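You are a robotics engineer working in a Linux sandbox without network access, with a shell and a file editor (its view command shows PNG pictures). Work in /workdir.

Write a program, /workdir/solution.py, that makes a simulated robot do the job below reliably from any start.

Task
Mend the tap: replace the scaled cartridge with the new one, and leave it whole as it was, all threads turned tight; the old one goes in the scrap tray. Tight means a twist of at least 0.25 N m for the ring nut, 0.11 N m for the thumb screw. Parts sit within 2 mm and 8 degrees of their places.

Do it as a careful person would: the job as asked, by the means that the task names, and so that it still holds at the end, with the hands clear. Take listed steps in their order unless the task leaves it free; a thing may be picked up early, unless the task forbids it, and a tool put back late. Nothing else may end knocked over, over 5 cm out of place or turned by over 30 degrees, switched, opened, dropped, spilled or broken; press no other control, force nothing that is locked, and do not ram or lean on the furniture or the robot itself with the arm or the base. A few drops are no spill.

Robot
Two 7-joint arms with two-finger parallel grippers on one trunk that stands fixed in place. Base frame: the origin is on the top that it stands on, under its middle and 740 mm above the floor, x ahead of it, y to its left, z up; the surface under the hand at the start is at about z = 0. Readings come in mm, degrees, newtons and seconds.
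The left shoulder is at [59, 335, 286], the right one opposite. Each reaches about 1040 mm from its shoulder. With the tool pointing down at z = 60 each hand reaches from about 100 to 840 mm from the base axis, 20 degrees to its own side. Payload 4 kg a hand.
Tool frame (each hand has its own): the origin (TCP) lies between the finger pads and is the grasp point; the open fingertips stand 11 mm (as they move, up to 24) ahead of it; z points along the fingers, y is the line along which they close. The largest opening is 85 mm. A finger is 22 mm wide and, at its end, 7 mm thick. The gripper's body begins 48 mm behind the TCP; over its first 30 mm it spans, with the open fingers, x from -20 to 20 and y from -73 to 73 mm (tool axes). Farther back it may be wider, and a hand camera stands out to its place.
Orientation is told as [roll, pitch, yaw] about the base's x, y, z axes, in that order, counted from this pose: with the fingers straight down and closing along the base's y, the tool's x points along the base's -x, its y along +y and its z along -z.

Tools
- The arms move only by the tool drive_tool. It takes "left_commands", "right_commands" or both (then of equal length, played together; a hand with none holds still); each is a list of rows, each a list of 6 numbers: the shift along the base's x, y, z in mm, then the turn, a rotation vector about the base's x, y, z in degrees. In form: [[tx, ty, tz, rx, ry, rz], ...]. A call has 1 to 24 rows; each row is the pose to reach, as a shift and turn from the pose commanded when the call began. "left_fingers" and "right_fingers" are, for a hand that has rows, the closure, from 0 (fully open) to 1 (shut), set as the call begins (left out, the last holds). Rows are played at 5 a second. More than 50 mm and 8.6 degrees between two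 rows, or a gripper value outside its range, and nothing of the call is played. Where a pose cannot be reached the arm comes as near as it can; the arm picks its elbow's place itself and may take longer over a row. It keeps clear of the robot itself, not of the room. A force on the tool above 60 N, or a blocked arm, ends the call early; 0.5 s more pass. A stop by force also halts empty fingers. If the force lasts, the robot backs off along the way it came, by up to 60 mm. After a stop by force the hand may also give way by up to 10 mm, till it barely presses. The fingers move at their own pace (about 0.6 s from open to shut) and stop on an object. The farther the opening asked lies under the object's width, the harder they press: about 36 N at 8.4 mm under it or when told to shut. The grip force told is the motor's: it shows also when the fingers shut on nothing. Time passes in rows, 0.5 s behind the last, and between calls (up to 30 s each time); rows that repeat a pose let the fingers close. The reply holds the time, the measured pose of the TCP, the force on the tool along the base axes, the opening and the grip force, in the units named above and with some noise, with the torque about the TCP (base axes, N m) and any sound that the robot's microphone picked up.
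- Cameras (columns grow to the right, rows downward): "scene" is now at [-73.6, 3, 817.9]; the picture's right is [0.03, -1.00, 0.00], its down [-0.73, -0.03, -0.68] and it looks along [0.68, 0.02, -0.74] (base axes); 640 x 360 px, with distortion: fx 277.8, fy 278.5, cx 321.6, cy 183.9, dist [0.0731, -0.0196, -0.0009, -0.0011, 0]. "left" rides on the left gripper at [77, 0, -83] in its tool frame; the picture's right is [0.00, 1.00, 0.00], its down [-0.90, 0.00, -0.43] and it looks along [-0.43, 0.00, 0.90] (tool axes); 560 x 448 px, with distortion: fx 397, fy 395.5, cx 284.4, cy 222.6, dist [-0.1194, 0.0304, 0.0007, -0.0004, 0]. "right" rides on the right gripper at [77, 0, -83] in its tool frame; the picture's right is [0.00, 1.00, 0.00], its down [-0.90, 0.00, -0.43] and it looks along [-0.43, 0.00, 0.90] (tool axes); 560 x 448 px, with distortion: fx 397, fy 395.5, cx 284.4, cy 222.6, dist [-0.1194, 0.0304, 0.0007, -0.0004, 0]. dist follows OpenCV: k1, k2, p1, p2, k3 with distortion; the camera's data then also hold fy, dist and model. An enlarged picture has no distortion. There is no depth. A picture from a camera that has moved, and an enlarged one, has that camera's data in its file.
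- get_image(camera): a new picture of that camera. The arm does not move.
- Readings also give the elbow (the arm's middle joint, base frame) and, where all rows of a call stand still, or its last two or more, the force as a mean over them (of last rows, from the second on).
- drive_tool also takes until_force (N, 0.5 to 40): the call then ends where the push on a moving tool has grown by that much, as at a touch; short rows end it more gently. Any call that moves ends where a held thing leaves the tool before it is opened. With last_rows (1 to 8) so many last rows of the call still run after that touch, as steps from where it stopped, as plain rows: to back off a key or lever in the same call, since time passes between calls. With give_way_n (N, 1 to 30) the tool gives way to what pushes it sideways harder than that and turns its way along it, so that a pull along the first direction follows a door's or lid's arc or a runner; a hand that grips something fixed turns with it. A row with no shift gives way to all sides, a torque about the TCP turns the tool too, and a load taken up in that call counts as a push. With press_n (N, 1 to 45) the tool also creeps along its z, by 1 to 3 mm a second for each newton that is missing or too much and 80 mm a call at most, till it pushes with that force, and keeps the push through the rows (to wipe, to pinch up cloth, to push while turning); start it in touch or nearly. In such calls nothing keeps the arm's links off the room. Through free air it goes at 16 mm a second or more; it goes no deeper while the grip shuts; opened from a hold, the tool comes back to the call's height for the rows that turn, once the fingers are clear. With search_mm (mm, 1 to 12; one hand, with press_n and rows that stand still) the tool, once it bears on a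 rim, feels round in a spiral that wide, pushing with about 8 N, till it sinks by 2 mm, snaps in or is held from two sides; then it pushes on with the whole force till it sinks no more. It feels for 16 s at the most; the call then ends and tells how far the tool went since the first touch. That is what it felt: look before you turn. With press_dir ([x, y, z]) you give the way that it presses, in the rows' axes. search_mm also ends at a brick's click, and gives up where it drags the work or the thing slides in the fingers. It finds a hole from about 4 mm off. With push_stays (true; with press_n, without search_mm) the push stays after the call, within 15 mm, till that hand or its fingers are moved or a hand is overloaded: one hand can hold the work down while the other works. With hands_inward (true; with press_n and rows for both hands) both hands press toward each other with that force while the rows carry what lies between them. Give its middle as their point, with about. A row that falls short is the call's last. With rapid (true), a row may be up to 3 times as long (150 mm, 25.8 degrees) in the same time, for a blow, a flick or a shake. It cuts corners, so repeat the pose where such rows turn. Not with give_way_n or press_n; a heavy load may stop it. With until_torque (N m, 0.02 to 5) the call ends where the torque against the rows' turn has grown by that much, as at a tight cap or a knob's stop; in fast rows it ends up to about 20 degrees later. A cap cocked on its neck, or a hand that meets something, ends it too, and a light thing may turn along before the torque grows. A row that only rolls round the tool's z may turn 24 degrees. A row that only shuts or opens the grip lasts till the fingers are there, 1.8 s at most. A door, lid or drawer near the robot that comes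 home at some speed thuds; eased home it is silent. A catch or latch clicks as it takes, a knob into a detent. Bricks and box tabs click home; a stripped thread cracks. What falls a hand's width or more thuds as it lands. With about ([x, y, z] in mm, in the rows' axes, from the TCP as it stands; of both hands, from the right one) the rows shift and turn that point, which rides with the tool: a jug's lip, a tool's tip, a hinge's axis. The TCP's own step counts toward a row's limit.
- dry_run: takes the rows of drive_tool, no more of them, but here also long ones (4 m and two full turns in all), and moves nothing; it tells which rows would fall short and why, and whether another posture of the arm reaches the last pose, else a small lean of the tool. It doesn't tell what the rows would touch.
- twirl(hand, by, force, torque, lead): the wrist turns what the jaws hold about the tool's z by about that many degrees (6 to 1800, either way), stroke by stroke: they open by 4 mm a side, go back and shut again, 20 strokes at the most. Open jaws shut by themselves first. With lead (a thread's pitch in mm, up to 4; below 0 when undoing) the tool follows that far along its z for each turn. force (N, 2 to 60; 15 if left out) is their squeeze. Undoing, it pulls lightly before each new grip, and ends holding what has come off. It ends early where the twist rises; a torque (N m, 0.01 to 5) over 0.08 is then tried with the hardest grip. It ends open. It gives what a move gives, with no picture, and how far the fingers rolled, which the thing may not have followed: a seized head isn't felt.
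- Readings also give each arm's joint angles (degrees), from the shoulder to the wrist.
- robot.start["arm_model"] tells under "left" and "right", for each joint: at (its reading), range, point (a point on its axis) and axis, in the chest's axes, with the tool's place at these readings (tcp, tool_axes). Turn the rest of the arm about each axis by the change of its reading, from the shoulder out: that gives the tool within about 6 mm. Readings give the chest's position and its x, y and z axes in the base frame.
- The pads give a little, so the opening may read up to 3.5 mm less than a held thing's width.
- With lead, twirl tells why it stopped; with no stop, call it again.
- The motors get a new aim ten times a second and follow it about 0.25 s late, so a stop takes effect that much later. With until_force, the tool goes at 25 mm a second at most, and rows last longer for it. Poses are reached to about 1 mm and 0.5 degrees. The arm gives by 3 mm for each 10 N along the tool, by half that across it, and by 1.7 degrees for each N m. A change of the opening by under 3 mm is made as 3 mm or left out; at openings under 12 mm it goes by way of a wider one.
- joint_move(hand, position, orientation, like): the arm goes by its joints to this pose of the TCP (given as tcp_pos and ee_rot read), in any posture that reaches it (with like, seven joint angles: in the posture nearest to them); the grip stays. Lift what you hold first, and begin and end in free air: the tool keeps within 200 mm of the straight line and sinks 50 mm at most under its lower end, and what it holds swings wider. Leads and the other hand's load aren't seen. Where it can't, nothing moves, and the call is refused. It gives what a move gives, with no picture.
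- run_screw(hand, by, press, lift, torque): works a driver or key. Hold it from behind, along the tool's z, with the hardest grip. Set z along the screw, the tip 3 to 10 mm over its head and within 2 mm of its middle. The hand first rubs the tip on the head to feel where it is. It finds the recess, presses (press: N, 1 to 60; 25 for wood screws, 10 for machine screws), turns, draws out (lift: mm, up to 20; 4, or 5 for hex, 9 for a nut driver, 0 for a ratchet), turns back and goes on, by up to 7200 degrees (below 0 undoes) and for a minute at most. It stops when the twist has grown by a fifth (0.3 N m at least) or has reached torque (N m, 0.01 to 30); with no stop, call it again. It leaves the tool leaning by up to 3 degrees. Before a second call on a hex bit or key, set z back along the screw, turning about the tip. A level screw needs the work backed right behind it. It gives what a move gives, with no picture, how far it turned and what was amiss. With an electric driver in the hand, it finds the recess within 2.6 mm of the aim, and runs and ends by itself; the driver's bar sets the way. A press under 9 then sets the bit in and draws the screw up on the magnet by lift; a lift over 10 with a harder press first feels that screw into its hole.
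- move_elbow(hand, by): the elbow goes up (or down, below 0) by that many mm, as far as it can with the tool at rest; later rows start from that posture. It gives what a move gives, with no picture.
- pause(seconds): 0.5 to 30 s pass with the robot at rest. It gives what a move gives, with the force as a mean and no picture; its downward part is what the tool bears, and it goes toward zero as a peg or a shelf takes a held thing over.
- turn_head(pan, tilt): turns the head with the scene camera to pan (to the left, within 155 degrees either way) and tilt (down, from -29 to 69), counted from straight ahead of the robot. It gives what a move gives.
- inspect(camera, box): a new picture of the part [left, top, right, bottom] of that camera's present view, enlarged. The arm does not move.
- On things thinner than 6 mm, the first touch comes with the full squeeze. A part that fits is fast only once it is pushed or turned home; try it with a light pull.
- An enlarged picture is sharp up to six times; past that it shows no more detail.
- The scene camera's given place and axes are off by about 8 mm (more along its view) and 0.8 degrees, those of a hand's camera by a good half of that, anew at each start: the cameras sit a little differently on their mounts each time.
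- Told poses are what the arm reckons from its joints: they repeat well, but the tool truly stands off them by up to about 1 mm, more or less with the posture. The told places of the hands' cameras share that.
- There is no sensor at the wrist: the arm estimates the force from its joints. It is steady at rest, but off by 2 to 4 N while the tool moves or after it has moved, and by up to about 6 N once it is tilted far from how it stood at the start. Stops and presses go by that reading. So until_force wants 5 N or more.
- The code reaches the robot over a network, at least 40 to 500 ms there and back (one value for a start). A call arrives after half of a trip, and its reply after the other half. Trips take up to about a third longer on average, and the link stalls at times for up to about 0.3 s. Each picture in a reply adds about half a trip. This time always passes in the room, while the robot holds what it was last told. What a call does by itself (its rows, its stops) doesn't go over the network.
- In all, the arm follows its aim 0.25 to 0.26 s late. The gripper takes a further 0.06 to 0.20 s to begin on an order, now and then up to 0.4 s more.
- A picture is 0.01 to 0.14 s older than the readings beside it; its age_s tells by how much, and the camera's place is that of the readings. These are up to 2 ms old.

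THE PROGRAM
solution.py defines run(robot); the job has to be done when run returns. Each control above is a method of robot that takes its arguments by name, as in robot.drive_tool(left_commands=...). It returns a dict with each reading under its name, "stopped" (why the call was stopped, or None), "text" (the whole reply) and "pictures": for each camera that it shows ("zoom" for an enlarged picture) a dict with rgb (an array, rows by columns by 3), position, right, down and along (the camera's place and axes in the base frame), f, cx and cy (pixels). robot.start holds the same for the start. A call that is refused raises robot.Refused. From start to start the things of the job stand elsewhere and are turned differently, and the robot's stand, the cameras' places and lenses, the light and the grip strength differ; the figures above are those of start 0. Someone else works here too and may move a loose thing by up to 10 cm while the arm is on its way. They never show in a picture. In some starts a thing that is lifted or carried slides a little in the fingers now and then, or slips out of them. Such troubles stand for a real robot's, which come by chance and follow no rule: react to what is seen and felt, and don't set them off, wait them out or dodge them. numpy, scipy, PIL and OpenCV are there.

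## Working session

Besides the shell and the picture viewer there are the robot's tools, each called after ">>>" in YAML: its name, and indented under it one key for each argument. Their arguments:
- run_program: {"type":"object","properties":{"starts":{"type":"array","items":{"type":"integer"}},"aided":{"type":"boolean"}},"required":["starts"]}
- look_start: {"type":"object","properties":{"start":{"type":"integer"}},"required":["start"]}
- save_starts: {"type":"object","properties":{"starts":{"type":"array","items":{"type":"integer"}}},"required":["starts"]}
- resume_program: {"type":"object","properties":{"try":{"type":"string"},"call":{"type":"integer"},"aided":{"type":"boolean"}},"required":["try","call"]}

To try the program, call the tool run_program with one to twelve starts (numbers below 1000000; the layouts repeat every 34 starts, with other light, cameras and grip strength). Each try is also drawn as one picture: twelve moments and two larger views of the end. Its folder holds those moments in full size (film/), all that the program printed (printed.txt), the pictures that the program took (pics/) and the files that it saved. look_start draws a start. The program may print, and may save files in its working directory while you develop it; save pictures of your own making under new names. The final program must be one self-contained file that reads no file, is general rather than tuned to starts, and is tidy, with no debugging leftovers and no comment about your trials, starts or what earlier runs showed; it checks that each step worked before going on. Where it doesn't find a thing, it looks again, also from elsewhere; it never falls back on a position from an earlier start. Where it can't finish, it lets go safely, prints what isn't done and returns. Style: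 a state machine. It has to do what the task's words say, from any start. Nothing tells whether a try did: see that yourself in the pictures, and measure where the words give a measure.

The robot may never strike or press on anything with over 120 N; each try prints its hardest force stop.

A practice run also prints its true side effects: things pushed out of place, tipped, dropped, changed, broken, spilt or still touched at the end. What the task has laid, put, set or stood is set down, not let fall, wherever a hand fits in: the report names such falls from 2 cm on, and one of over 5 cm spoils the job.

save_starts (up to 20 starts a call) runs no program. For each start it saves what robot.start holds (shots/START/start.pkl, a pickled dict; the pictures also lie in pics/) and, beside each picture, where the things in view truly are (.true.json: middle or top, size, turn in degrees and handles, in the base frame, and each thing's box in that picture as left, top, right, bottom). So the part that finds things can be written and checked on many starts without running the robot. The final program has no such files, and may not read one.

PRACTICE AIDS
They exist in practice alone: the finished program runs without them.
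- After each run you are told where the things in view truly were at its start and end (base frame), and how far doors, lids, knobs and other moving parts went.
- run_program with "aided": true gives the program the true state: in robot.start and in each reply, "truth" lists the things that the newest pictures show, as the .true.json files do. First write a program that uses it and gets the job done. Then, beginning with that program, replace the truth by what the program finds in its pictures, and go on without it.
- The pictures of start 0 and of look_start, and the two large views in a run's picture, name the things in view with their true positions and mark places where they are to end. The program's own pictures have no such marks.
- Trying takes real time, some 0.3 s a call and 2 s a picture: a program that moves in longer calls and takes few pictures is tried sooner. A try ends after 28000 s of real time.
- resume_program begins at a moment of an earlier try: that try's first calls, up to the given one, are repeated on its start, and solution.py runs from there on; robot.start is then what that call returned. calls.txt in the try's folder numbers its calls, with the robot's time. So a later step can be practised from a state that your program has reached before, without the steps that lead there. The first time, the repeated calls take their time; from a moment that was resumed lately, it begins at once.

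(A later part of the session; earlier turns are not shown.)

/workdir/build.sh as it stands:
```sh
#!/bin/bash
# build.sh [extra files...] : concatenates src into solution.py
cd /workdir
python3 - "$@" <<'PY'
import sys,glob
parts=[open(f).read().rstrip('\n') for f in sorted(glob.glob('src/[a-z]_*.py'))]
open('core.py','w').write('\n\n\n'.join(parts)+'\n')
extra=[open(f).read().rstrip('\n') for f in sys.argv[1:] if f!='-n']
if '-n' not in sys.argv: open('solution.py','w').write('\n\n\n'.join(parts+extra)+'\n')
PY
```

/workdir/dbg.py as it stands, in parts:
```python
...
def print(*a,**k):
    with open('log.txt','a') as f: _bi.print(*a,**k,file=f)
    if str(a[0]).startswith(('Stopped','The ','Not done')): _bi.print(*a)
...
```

View /workdir/runs/070_start103/film.png

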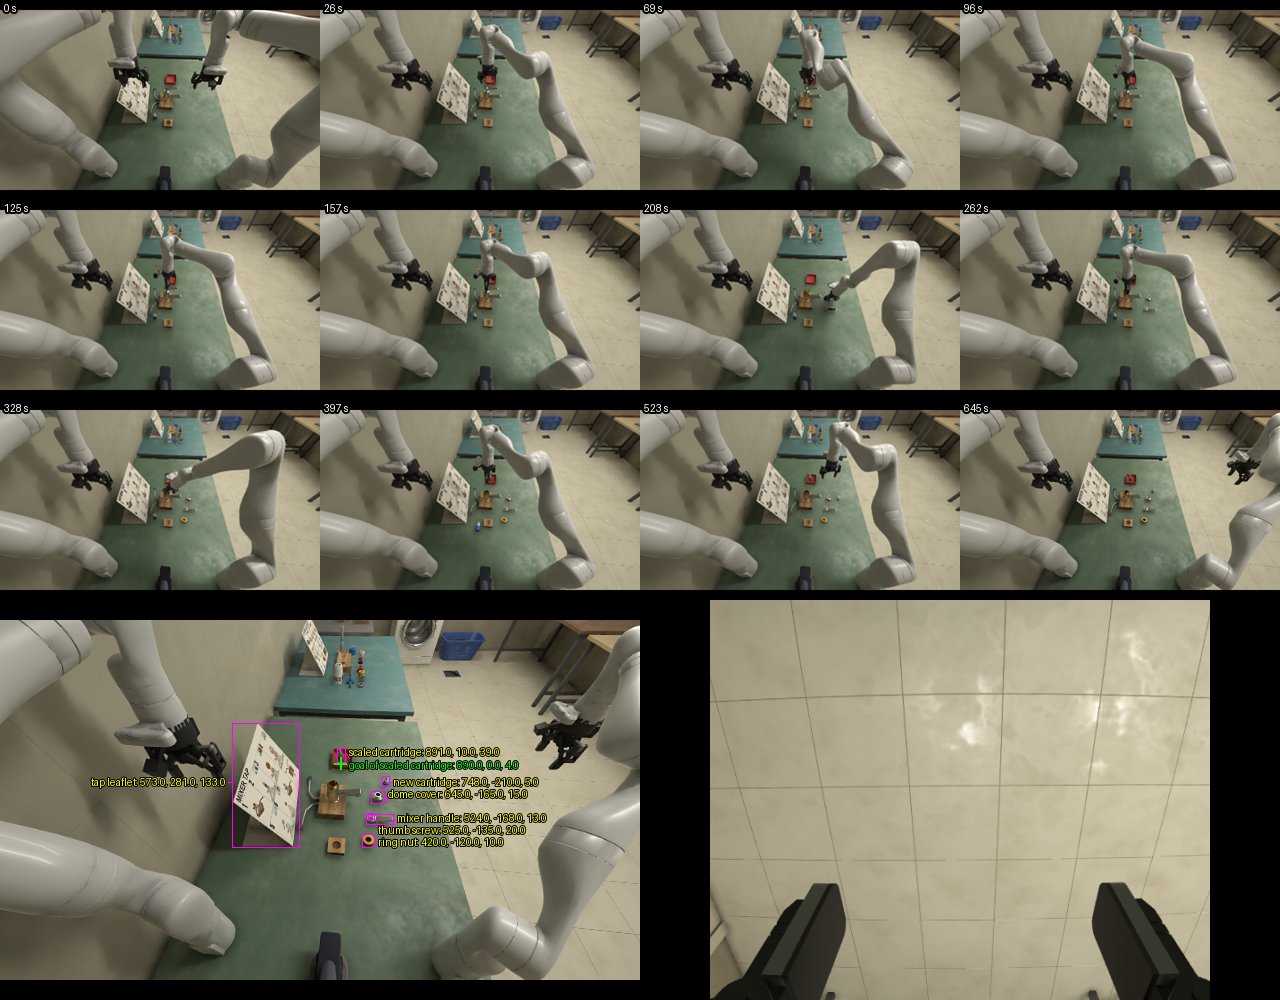

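```bash
cd /workdir && sed -n 170,215p runs/070_start103/calls.txt | cut -c1-200; ls runs/070_start103/pics | tail -50 | grep png | tr '\n' ' '
```

```text
170 384.6 s drive_tool
171 386.4 s drive_tool
172 388.2 s drive_tool
173 390.3 s drive_tool
174 392.5 s drive_tool
175 394.9 s drive_tool
176 396.7 s drive_tool
177 400.3 s drive_tool
178 403.9 s drive_tool
179 405.4 s drive_tool
180 406.5 s drive_tool
181 408.4 s drive_tool
182 410.4 s drive_tool
183 410.6 s get_image
184 411.6 s inspect
185 418.4 s drive_tool
186 418.5 s inspect
187 425.3 s drive_tool
188 427.7 s drive_tool
189 427.8 s inspect
190 429.0 s drive_tool
191 431.8 s drive_tool
192 431.9 s inspect
193 433.8 s drive_tool
194 435.6 s drive_tool
195 439.8 s drive_tool
196 442.8 s drive_tool
197 444.1 s move_elbow
198 444.2 s get_image
199 446.1 s drive_tool
200 446.2 s inspect
201 448.5 s drive_tool
202 451.3 s drive_tool
203 453.1 s drive_tool
204 457.0 s drive_tool
205 457.1 s inspect
206 458.2 s drive_tool
207 460.0 s drive_tool
208 463.2 s drive_tool
209 465.0 s drive_tool
210 467.9 s drive_tool
211 469.3 s move_elbow
212 470.2 s move_elbow
213 470.4 s get_image
214 472.2 s drive_tool
215 472.4 s inspect
267_zoom.png 271_right.png 272_zoom.png 273_zoom.png 277_right.png 278_zoom.png 279_zoom.png 281_right.png 283_right.png 284_zoom.png 285_zoom.png 290_right.png 291_zoom.png 293_right.png 294_zoom.png 297_right.png 299_right.png 302_right.png 306_right.png 307_zoom.png 311_zoom.png 317_right.png 320_right.png 323_right.png 326_right.png 
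```

View /workdir/runs/070_start109/film.png

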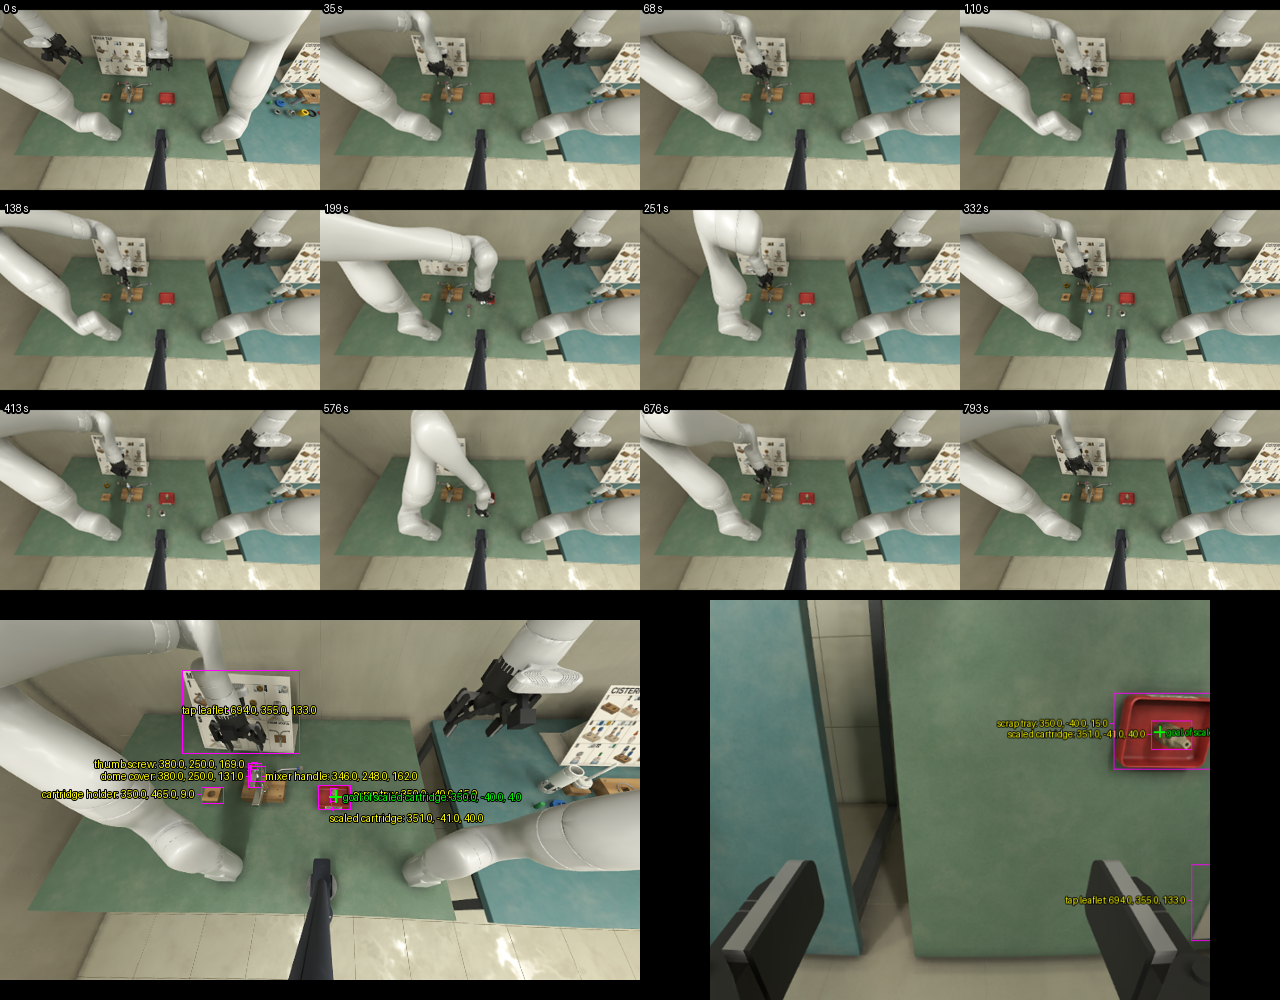

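```bash
cd /workdir && python3 - <<'E'
import cv2,glob,numpy as np,os
fs=sorted(glob.glob('runs/070_start103/pics/*.png'))
print([os.path.basename(f) for f in fs][-42:])
sel=fs[-42:-18]
ims=[]
for f in sel:
    im=cv2.resize(cv2.imread(f),(280,224)); cv2.putText(im,os.path.basename(f)[:7],(3,16),0,.55,(0,255,255),2); ims.append(im)
cv2.imwrite('v.png',np.vstack([np.hstack(ims[i:i+6]) for i in range(0,24,6)]))
E
cat runs/070_start103/printed.txt | cut -c1-200
```

```text
['197_right.png', '198_zoom.png', '202_zoom.png', '205_zoom.png', '220_right.png', '221_zoom.png', '224_zoom.png', '227_zoom.png', '230_zoom.png', '237_right.png', '239_zoom.png', '244_zoom.png', '253_right.png', '255_zoom.png', '261_zoom.png', '265_right.png', '266_zoom.png', '267_zoom.png', '271_right.png', '272_zoom.png', '273_zoom.png', '277_right.png', '278_zoom.png', '279_zoom.png', '281_right.png', '283_right.png', '284_zoom.png', '285_zoom.png', '290_right.png', '291_zoom.png', '293_right.png', '294_zoom.png', '297_right.png', '299_right.png', '302_right.png', '306_right.png', '307_zoom.png', '311_zoom.png', '317_right.png', '320_right.png', '323_right.png', '326_right.png']
Stopped: the new cartridge is nowhere to be seen.
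Not done: put on the new cartridge; push home the new cartridge; fetch the ring nut; put on the ring nut; tighten the ring nut; fetch the dome cover; put on the dome cover; push home the dome cover; f
```

View /workdir/v.png

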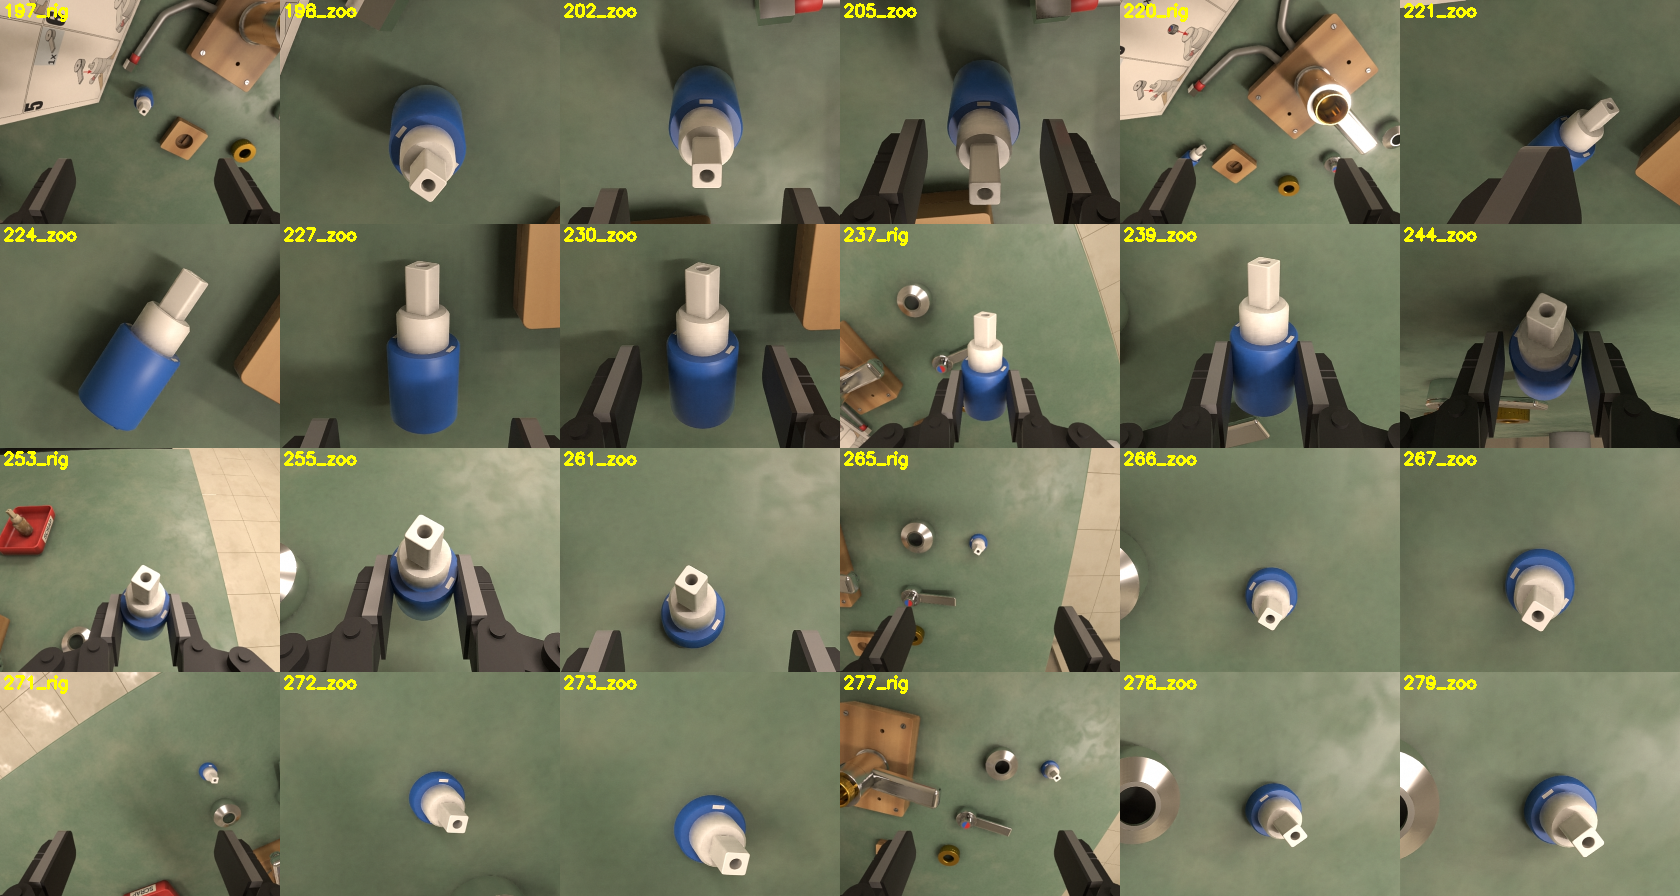

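```bash
cd /workdir && cp solution.py final_070.py && sed -n 195,226p runs/070_start103/calls.txt; cat > solution.py <<'E'
def run(robot):
    r=robot.start
    print({k:r[k] for k in r if k.startswith('right_') and 'joint' not in k and 'elbow' not in k}, r.get('stopped'))
    for i in range(3):
        o=robot.get_image(camera='right')
        print(o['clock'],[(t['centre'],t['yaw'],t['tilt']) for t in o['truth'] if t['name']=='new cartridge'])
        robot.pause(seconds=1)
E
```

```text
195 439.8 s drive_tool
196 442.8 s drive_tool
197 444.1 s move_elbow
198 444.2 s get_image
199 446.1 s drive_tool
200 446.2 s inspect
201 448.5 s drive_tool
202 451.3 s drive_tool
203 453.1 s drive_tool
204 457.0 s drive_tool
205 457.1 s inspect
206 458.2 s drive_tool
207 460.0 s drive_tool
208 463.2 s drive_tool
209 465.0 s drive_tool
210 467.9 s drive_tool
211 469.3 s move_elbow
212 470.2 s move_elbow
213 470.4 s get_image
214 472.2 s drive_tool
215 472.4 s inspect
216 474.9 s drive_tool
217 477.5 s drive_tool
218 478.9 s drive_tool
219 481.0 s drive_tool
220 482.2 s drive_tool
221 482.3 s inspect
222 486.2 s drive_tool
223 487.7 s drive_tool
224 488.9 s drive_tool
225 489.0 s get_image
226 490.2 s inspect
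```

>>> resume_program:
  try: "070_start103"
  call: 217
  aided: true

```text
start 103: the program crashed; ended at 478 s after 1 calls; force stops 0; side effects: mt new is still touched; picture: runs/071_start103/film.png
truly, at the start (base frame, mm): new cartridge middle [422.0, 106.0, 36.0], turned -97.0 degrees; mixer handle middle [600.0, -3.0, 162.0], turned 0.0 degrees; dome cover middle [600.0, 30.0, 131.0], turned 0.0 degrees; thumb screw middle [600.0, 30.0, 169.0], turned 0.0 degrees; scrap top [890.0, 0.0, 4.0], turned 0.0 degrees; cartridge holder middle [385.0, 0.0, 9.0], turned 0.0 degrees; tap leaflet middle [573.0, 281.0, 133.0], turned 5.0 degrees
truly, at the end (base frame, mm): new cartridge middle [630.0, -270.0, 36.0], turned -122.0 degrees; mixer handle middle [524.0, -168.0, 13.0], turned -2.0 degrees; ring nut middle [420.0, -120.0, 10.0], turned 163.0 degrees; dome cover middle [645.0, -165.0, 15.0], turned 0.0 degrees; thumb screw middle [525.0, -135.0, 20.0], turned 77.0 degrees; scaled cartridge middle [891.0, 10.0, 39.0], turned -19.0 degrees; scrap top [890.0, 0.0, 4.0], turned 0.0 degrees; cartridge holder middle [385.0, 0.0, 9.0], turned 0.0 degrees; scrap tray middle [890.0, 0.0, 15.0], turned 0.0 degrees; tap leaflet middle [573.0, 281.0, 133.0], turned 5.0 degrees
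{'right_tcp_pos': [613.5, -270.0, 38.3], 'right_ee_rot': [0.3, 56.1, -179.1], 'right_wrist_force': [-1.5, 1.1, 1.1], 'right_torque': [-0.26, 0.21, 0.07], 'right_grip_width': 29.5, 'right_grasp_force': 33.1} stopped in row 10 (right hand): the force on the tool changed by as much as was asked; the commanded pose now lies on the row's line, as far along as the tool got
Traceback (most recent call last):
  File "solution.py", line 6, in run
    print(o['clock'],[(t['centre'],t['yaw'],t['tilt']) for t in o['truth'] if t['name']=='new cartridge'])
          ~^^^^^^^^^
KeyError: 'clock'
```

```bash
cd /workdir && cat > solution.py <<'E'
def run(robot):
    r=robot.start
    print({k[6:]:r[k] for k in r if k.startswith('right_') and 'joint' not in k and 'elbow' not in k}, r.get('stopped'))
    for i in range(4):
        o=robot.get_image(camera='right')
        print([(t['centre'],t['yaw'],t['tilt']) for t in o['truth'] if t['name']=='new cartridge'])
        robot.pause(seconds=1)
E
```

```text
(no output)
```

>>> resume_program:
  try: "070_start103"
  call: 218
  aided: true

```text
start 103: the program ran to its end; ended at 486 s after 8 calls; force stops 0; side effects: mt new is still touched; picture: runs/072_start103/film.png
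truly, at the start (base frame, mm): new cartridge middle [422.0, 106.0, 36.0], turned -97.0 degrees; mixer handle middle [600.0, -3.0, 162.0], turned 0.0 degrees; dome cover middle [600.0, 30.0, 131.0], turned 0.0 degrees; thumb screw middle [600.0, 30.0, 169.0], turned 0.0 degrees; scrap top [890.0, 0.0, 4.0], turned 0.0 degrees; cartridge holder middle [385.0, 0.0, 9.0], turned 0.0 degrees; tap leaflet middle [573.0, 281.0, 133.0], turned 5.0 degrees
truly, at the end (base frame, mm): new cartridge middle [630.0, -270.0, 36.0], turned -123.0 degrees; mixer handle middle [524.0, -168.0, 13.0], turned -2.0 degrees; ring nut middle [420.0, -120.0, 10.0], turned 163.0 degrees; dome cover middle [645.0, -165.0, 15.0], turned 0.0 degrees; thumb screw middle [525.0, -135.0, 20.0], turned 77.0 degrees; scaled cartridge middle [891.0, 10.0, 39.0], turned -19.0 degrees; scrap top [890.0, 0.0, 4.0], turned 0.0 degrees; cartridge holder middle [385.0, 0.0, 9.0], turned 0.0 degrees; scrap tray middle [890.0, 0.0, 15.0], turned 0.0 degrees; tap leaflet middle [573.0, 281.0, 133.0], turned 5.0 degrees
{'tcp_pos': [614.1, -270.1, 38.2], 'ee_rot': [-0.6, 56.0, 179.6], 'wrist_force': [-1.8, 1.3, 0.7], 'torque': [-0.31, 0.11, -0.11], 'grip_width': 29.5, 'grasp_force': 33.1} stopped in row 4 (right hand): the force on the tool changed by as much as was asked; the commanded pose now lies on the row's line, as far along as the tool got
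[([631.0, -270.0, 36.0], -123.0, 2)]
[([631.0, -270.0, 36.0], -123.0, 2)]
[([631.0, -270.0, 36.0], -123.0, 2)]
[([631.0, -270.0, 36.0], -123.0, 2)]
```

>>> resume_program:
  try: "070_start103"
  call: 219
  aided: true

```text
start 103: the program ran to its end; ended at 488 s after 8 calls; force stops 0; side effects: none; picture: runs/073_start103/film.png
truly, at the start (base frame, mm): new cartridge middle [422.0, 106.0, 36.0], turned -97.0 degrees; mixer handle middle [600.0, -3.0, 162.0], turned 0.0 degrees; dome cover middle [600.0, 30.0, 131.0], turned 0.0 degrees; thumb screw middle [600.0, 30.0, 169.0], turned 0.0 degrees; scrap top [890.0, 0.0, 4.0], turned 0.0 degrees; cartridge holder middle [385.0, 0.0, 9.0], turned 0.0 degrees; tap leaflet middle [573.0, 281.0, 133.0], turned 5.0 degrees
truly, at the end (base frame, mm): new cartridge middle [629.0, -262.0, 6.0], turned -123.0 degrees; mixer handle middle [524.0, -168.0, 13.0], turned -2.0 degrees; ring nut middle [420.0, -120.0, 10.0], turned 163.0 degrees; dome cover middle [645.0, -165.0, 15.0], turned 0.0 degrees; thumb screw middle [525.0, -135.0, 20.0], turned 77.0 degrees; scaled cartridge middle [891.0, 10.0, 39.0], turned -19.0 degrees; scrap top [890.0, 0.0, 4.0], turned 0.0 degrees; cartridge holder middle [385.0, 0.0, 9.0], turned 0.0 degrees; scrap tray middle [890.0, 0.0, 15.0], turned 0.0 degrees; tap leaflet middle [573.0, 281.0, 133.0], turned 5.0 degrees
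{'tcp_pos': [614.1, -270.0, 38.3], 'ee_rot': [-0.6, 56.1, 179.6], 'wrist_force': [-1.4, 1.3, -0.3], 'mean force': [-1.41, 1.27, -0.19], 'torque': [-0.32, 0.07, -0.11], 'grip_width': 54.5, 'grasp_force': 0.1} None
[([624.0, -265.0, 6.0], -123.0, 0)]
[([625.0, -264.0, 7.0], -123.0, 0)]
[([626.0, -264.0, 6.0], -123.0, 0)]
[([628.0, -263.0, 5.0], -123.0, 0)]
```

```bash
cd /workdir && cat > solution.py <<'E'
def run(robot):
    def show(tag):
        o=robot.get_image(camera='right')
        print(tag,[(t['centre'],t['yaw'],t['tilt']) for t in o['truth'] if t['name']=='new cartridge'])
    show('start')
    o=robot.drive_tool(right_commands=[[0]*6]*5,right_fingers=1-54/85); print(o['text'][-200:]); show('opened')
    robot.pause(seconds=1); show('later')
E
```

```text
(no output)
```

>>> resume_program:
  try: "070_start103"
  call: 218
  aided: true

```text
start 103: the program ran to its end; ended at 483 s after 5 calls; force stops 0; side effects: none; picture: runs/074_start103/film.png
truly, at the start (base frame, mm): new cartridge middle [422.0, 106.0, 36.0], turned -97.0 degrees; mixer handle middle [600.0, -3.0, 162.0], turned 0.0 degrees; dome cover middle [600.0, 30.0, 131.0], turned 0.0 degrees; thumb screw middle [600.0, 30.0, 169.0], turned 0.0 degrees; scrap top [890.0, 0.0, 4.0], turned 0.0 degrees; cartridge holder middle [385.0, 0.0, 9.0], turned 0.0 degrees; tap leaflet middle [573.0, 281.0, 133.0], turned 5.0 degrees
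truly, at the end (base frame, mm): new cartridge middle [625.0, -264.0, 5.0], turned -123.0 degrees; mixer handle middle [524.0, -168.0, 13.0], turned -2.0 degrees; ring nut middle [420.0, -120.0, 10.0], turned 163.0 degrees; dome cover middle [645.0, -165.0, 15.0], turned 0.0 degrees; thumb screw middle [525.0, -135.0, 20.0], turned 77.0 degrees; scaled cartridge middle [891.0, 10.0, 39.0], turned -19.0 degrees; scrap top [890.0, 0.0, 4.0], turned 0.0 degrees; cartridge holder middle [385.0, 0.0, 9.0], turned 0.0 degrees; scrap tray middle [890.0, 0.0, 15.0], turned 0.0 degrees; tap leaflet middle [573.0, 281.0, 133.0], turned 5.0 degrees
start [([631.0, -270.0, 36.0], -123.0, 2)]
0, 512.9]
right joints allow a turn about the tool's z of: [290.0, -310.0]
chest position: [0.1, 0.3, 286.0]
chest axes: [[1.0, 0.0, 0.0], [0.0, 1.0, 0.0], [0.0, 0.0, 1.0]]
head pan, tilt: [5.4, 49.6]
opened [([623.0, -265.0, 6.0], -123.0, 0)]
later [([625.0, -264.0, 5.0], -123.0, 0)]
```

```bash
cd /workdir && cat > solution.py <<'E'
def run(robot):
    def show(tag):
        o=robot.get_image(camera='right')
        print(tag,[(t['centre'],t['yaw'],t['tilt']) for t in o['truth'] if t['name']=='new cartridge'])
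    show('start')
    o=robot.drive_tool(right_commands=[[0,0,3,0,0,0]]*3); show(('raised',o['right_tcp_pos'],o['right_wrist_force']))
    o=robot.drive_tool(right_commands=[[0]*6]*5,right_fingers=1-54/85); show('opened')
    robot.pause(seconds=1); show('later')
E
```

```text
(no output)
```

>>> resume_program:
  try: "070_start103"
  call: 218
  aided: true

```text
start 103: the program ran to its end; ended at 485 s after 7 calls; force stops 0; side effects: mt new does not stay where it was left; picture: runs/075_start103/film.png
truly, at the start (base frame, mm): new cartridge middle [422.0, 106.0, 36.0], turned -97.0 degrees; mixer handle middle [600.0, -3.0, 162.0], turned 0.0 degrees; dome cover middle [600.0, 30.0, 131.0], turned 0.0 degrees; thumb screw middle [600.0, 30.0, 169.0], turned 0.0 degrees; scrap top [890.0, 0.0, 4.0], turned 0.0 degrees; cartridge holder middle [385.0, 0.0, 9.0], turned 0.0 degrees; tap leaflet middle [573.0, 281.0, 133.0], turned 5.0 degrees
truly, at the end (base frame, mm): new cartridge middle [630.0, -266.0, 6.0], turned -123.0 degrees; mixer handle middle [524.0, -168.0, 13.0], turned -2.0 degrees; ring nut middle [420.0, -120.0, 10.0], turned 163.0 degrees; dome cover middle [645.0, -165.0, 15.0], turned 0.0 degrees; thumb screw middle [525.0, -135.0, 20.0], turned 77.0 degrees; scaled cartridge middle [891.0, 10.0, 39.0], turned -19.0 degrees; scrap top [890.0, 0.0, 4.0], turned 0.0 degrees; cartridge holder middle [385.0, 0.0, 9.0], turned 0.0 degrees; scrap tray middle [890.0, 0.0, 15.0], turned 0.0 degrees; tap leaflet middle [573.0, 281.0, 133.0], turned 5.0 degrees
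start [([631.0, -270.0, 36.0], -123.0, 2)]
('raised', [614.0, -270.2, 40.5], [-0.4, 1.2, -1.8]) [([630.0, -270.0, 38.0], -123.0, 2)]
opened [([628.0, -266.0, 5.0], -123.0, 0)]
later [([630.0, -266.0, 6.0], -123.0, 0)]
```

```bash
cd /workdir && cat > solution.py <<'E'
SHIFT=[-60,0]
def run(robot):
    def show(tag):
        o=robot.get_image(camera='right')
        print(tag,[(t['centre'],t['yaw'],t['tilt']) for t in o['truth'] if t['name']=='new cartridge'])
    show('start')
    x,y=SHIFT
    o=robot.drive_tool(right_commands=[[0,0,15,0,0,0],[x/2,y/2,15,0,0,0],[x,y,15,0,0,0],[x,y,8,0,0,0],[x,y,8,0,0,0]])
    o=robot.drive_tool(right_commands=[[0,0,-2*i,0,0,0] for i in range(1,9)],until_force=6); show(('down',o['right_tcp_pos'],o['right_wrist_force']))
    o=robot.drive_tool(right_commands=[[0]*6]*5,right_fingers=1-54/85); show('opened')
    robot.pause(seconds=1); show('later')
E
```

```text
(no output)
```

>>> resume_program:
  try: "070_start103"
  call: 218
  aided: true

```text
start 103: the program ran to its end; ended at 487 s after 8 calls; force stops 0; side effects: none; picture: runs/076_start103/film.png
truly, at the start (base frame, mm): new cartridge middle [422.0, 106.0, 36.0], turned -97.0 degrees; mixer handle middle [600.0, -3.0, 162.0], turned 0.0 degrees; dome cover middle [600.0, 30.0, 131.0], turned 0.0 degrees; thumb screw middle [600.0, 30.0, 169.0], turned 0.0 degrees; scrap top [890.0, 0.0, 4.0], turned 0.0 degrees; cartridge holder middle [385.0, 0.0, 9.0], turned 0.0 degrees; tap leaflet middle [573.0, 281.0, 133.0], turned 5.0 degrees
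truly, at the end (base frame, mm): new cartridge middle [567.0, -265.0, 6.0], turned -123.0 degrees; mixer handle middle [524.0, -168.0, 13.0], turned -2.0 degrees; ring nut middle [420.0, -120.0, 10.0], turned 163.0 degrees; dome cover middle [645.0, -165.0, 15.0], turned 0.0 degrees; thumb screw middle [525.0, -135.0, 20.0], turned 77.0 degrees; scaled cartridge middle [891.0, 10.0, 39.0], turned -19.0 degrees; scrap top [890.0, 0.0, 4.0], turned 0.0 degrees; cartridge holder middle [385.0, 0.0, 9.0], turned 0.0 degrees; scrap tray middle [890.0, 0.0, 15.0], turned 0.0 degrees; tap leaflet middle [573.0, 281.0, 133.0], turned 5.0 degrees
start [([631.0, -270.0, 36.0], -123.0, 2)]
('down', [554.3, -269.8, 38.4], [-3.8, 0.4, 0.1]) [([571.0, -270.0, 36.0], -123.0, 3)]
opened [([565.0, -266.0, 5.0], -123.0, 0)]
later [([567.0, -265.0, 5.0], -123.0, 0)]
```

```bash
cd /workdir && cat > solution.py <<'E'
def run(robot):
    def show(tag):
        o=robot.get_image(camera='right')
        print(tag,[(t['centre'],t['yaw'],t['tilt']) for t in o['truth'] if t['name']=='new cartridge'])
    show('start')
    o=robot.drive_tool(right_commands=[[0,0,15,0,0,0],[0,0,15,0,0,8],[0,0,15,0,0,16],[0,0,8,0,0,20],[0,0,8,0,0,20]])
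    o=robot.drive_tool(right_commands=[[0,0,-2*i,0,0,0] for i in range(1,9)],until_force=6); show(('down',o['right_tcp_pos'],o['right_wrist_force']))
    o=robot.drive_tool(right_commands=[[0]*6]*5,right_fingers=1-54/85); show('opened')
    robot.pause(seconds=1); show('later')
E
```

```text
(no output)
```

>>> resume_program:
  try: "070_start103"
  call: 218
  aided: true

```text
start 103: the program ran to its end; ended at 487 s after 8 calls; force stops 0; side effects: none; picture: runs/077_start103/film.png
truly, at the start (base frame, mm): new cartridge middle [422.0, 106.0, 36.0], turned -97.0 degrees; mixer handle middle [600.0, -3.0, 162.0], turned 0.0 degrees; dome cover middle [600.0, 30.0, 131.0], turned 0.0 degrees; thumb screw middle [600.0, 30.0, 169.0], turned 0.0 degrees; scrap top [890.0, 0.0, 4.0], turned 0.0 degrees; cartridge holder middle [385.0, 0.0, 9.0], turned 0.0 degrees; tap leaflet middle [573.0, 281.0, 133.0], turned 5.0 degrees
truly, at the end (base frame, mm): new cartridge middle [627.0, -265.0, 36.0], turned -103.0 degrees; mixer handle middle [524.0, -168.0, 13.0], turned -2.0 degrees; ring nut middle [420.0, -120.0, 10.0], turned 163.0 degrees; dome cover middle [645.0, -165.0, 15.0], turned 0.0 degrees; thumb screw middle [525.0, -135.0, 20.0], turned 77.0 degrees; scaled cartridge middle [891.0, 10.0, 39.0], turned -19.0 degrees; scrap top [890.0, 0.0, 4.0], turned 0.0 degrees; cartridge holder middle [385.0, 0.0, 9.0], turned 0.0 degrees; scrap tray middle [890.0, 0.0, 15.0], turned 0.0 degrees; tap leaflet middle [573.0, 281.0, 133.0], turned 5.0 degrees
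start [([631.0, -270.0, 36.0], -123.0, 2)]
('down', [614.1, -269.9, 38.2], [-3.1, -0.1, -0.3]) [([630.0, -264.0, 36.0], -103.0, 2)]
opened [([627.0, -264.0, 36.0], -103.0, 1)]
later [([627.0, -265.0, 36.0], -103.0, 0)]
```

```bash
cd /workdir && cp final_070.py solution.py && python3 - <<'E'
import cv2,glob,numpy as np,os
rows=[]
for s in (109,100):
    fs=sorted(glob.glob(f'runs/070_start{s}/pics/*.png'))
    names=[os.path.basename(f)[:7] for f in fs]; print(s,len(fs),names[27:])
E
for r in runs/068* runs/057*; do awk '/== put on the new/{f=1} /== push home the new/{f=0} f&&/held/{print FILENAME, $0}' $r/log.txt | sed 's/.*start\([0-9]*\).*=> /\1 /' | cut -c1-120; done
```

```text
109 54 ['187_zoo', '194_lef', '195_zoo', '199_lef', '200_zoo', '205_zoo', '208_zoo', '213_zoo', '231_lef', '232_zoo', '235_zoo', '238_zoo', '243_zoo', '294_lef', '295_zoo', '298_zoo', '301_zoo', '307_zoo', '322_zoo', '325_lef', '326_zoo', '328_zoo', '331_zoo', '334_zoo', '340_zoo', '343_zoo', '395_zoo']
100 62 ['182_zoo', '190_rig', '191_zoo', '194_rig', '195_zoo', '199_zoo', '202_zoo', '207_zoo', '255_rig', '258_zoo', '264_zoo', '267_rig', '268_zoo', '271_zoo', '274_zoo', '280_zoo', '296_rig', '297_zoo', '300_zoo', '303_zoo', '308_zoo', '359_rig', '360_zoo', '364_zoo', '367_zoo', '372_zoo', '387_zoo', '390_rig', '391_zoo', '395_zoo', '398_zoo', '401_zoo', '407_zoo', '410_zoo', '463_zoo']
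24 [599.5, 31.4, 170.1] y0.0 t0.3 [0.79, 0.79] true [600.0, 30.0, 205.0] y180.0 t1
25 [599.8, 30.1, 170.8] y-178.8 t0.0 [0.72, 0.72] true [600.0, 30.0, 207.0] y179.0 t1
runs/068_start28/log.txt       [415] drive  p[490.1, 0.7, 236.7] r[0.3, 0.1, -7.3] F[-0.1, -1.2, 0.2] w0.0 stopped in ro
28 [614.5, -270.3, 40.2] y-149.9 t1.2 [0.72, 0.72] true [614.0, -270.0, 76.0] y-162.0 t1
28 [600.5, 30.7, 170.9] y-0.4 t1.1 [0.8, 0.8] true [600.0, 30.0, 207.0] y-179.0 t1
40 [500.7, 29.8, 171.3] y-0.1 t0.7 [0.86, 0.86] true [500.0, 30.0, 206.0] y0.0 t0
46 [501.1, 30.2, 170.6] y0.9 t0.5 [0.75, 0.75] true [500.0, 30.0, 206.0] y179.0 t0
54 [379.7, 248.7, 170.4] y88.9 t0.0 [0.83, 0.83] true [380.0, 249.0, 206.0] y-91.0 t0
55 [500.8, 29.9, 170.0] y0.0 t1.3 [0.8, 0.8] true [500.0, 30.0, 206.0] y0.0 t1
61 [380.5, 250.1, 168.9] y90.2 t0.3 [0.32, 0.42] true [379.0, 249.0, 203.0] y-91.0 t7
63 [379.2, -250.0, 171.5] y89.6 t0.3 [0.84, 0.84] true [380.0, -250.0, 206.0] y-90.0 t0
64 [381.0, 250.2, 171.3] y91.0 t1.2 [0.78, 0.78] true [381.0, 250.0, 207.0] y-90.0 t1
67 [379.9, -250.3, 171.0] y90.0 t0.5 [0.9, 0.9] true [380.0, -251.0, 207.0] y-89.0 t1
94 [380.6, -249.9, 170.6] y89.2 t0.0 [0.74, 0.74] true [380.0, -250.0, 206.0] y90.0 t0
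58 [600.3, 31.2, 170.9] y-0.6 t0.0 [0.8, 0.8] true [600.0, 30.0, 207.0] y179.0 t0
59 [600.1, 30.4, 171.9] y-179.2 t0.8 [0.7, 0.7] true [600.0, 31.0, 207.0] y179.0 t0
62 [600.1, 30.1, 170.8] y-180.0 t0.0 [0.75, 0.75] true [600.0, 30.0, 206.0] y180.0 t1
65 [599.7, 30.4, 170.7] y-179.6 t1.1 [0.89, 0.89] true [600.0, 30.0, 206.0] y-180.0 t0
66 [600.1, 31.2, 170.4] y-179.3 t0.0 [0.73, 0.73] true [600.0, 30.0, 206.0] y-1.0 t0
69 [599.3, 29.9, 170.7] y-1.6 t1.1 [0.75, 0.74] true [599.0, 30.0, 207.0] y180.0 t1
70 [380.7, 249.4, 166.0] y91.3 t0.3 [0.39, 0.89] true [380.0, 249.0, 201.0] y-87.0 t0
73 [497.9, 30.6, 169.8] y-2.7 t0.9 [0.8, 0.81] true [498.0, 30.0, 206.0] y-3.0 t1
80 [500.3, 30.6, 169.6] y0.1 t0.7 [0.75, 0.75] true [500.0, 30.0, 206.0] y180.0 t1
83 [381.1, -249.6, 171.2] y-90.0 t0.8 [0.85, 0.85] true [380.0, -250.0, 207.0] y-90.0 t0
95 [383.3, 240.0, 168.9] y88.9 t9.2 [0.32, 0.45] true [380.0, 248.0, 203.0] y-92.0 t8
97 [381.6, -251.2, 169.3] y88.9 t1.6 [0.46, 0.8] true [381.0, -251.0, 205.0] y-91.0 t1
```

```bash
cd /workdir && python3 - <<'E'
import cv2,glob,numpy as np,os
rows=[]
for s,ids in ((109,(205,208,213,231,322,343,395)),(100,(199,202,207,255,387,410,463))):
    ims=[]
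    for i in ids:
        f=glob.glob(f'runs/070_start{s}/pics/{i:03d}_*.png')[0]
        im=cv2.resize(cv2.imread(f),(260,208)); cv2.putText(im,f'{s}:{i}',(3,16),0,.55,(0,255,255),2); ims.append(im)
    rows.append(np.hstack(ims))
cv2.imwrite('v.png',np.vstack(rows))
E
```

```text
(no output)
```

View /workdir/v.png

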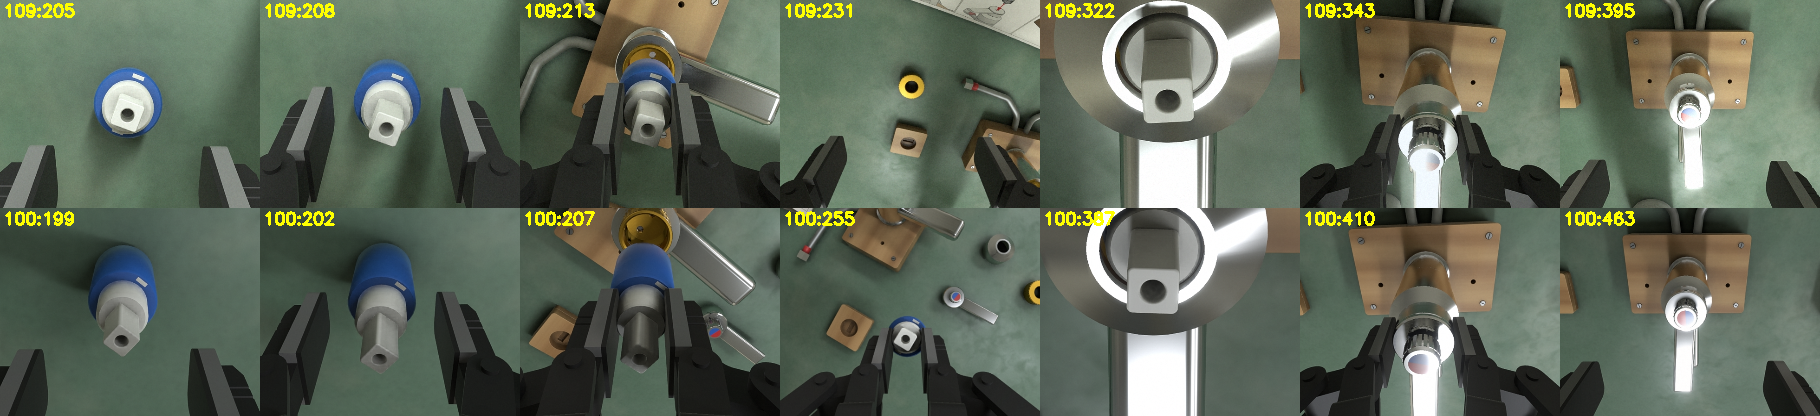

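```bash
cd /workdir && ./build.sh dbg.py
```

```text
(no output)
```

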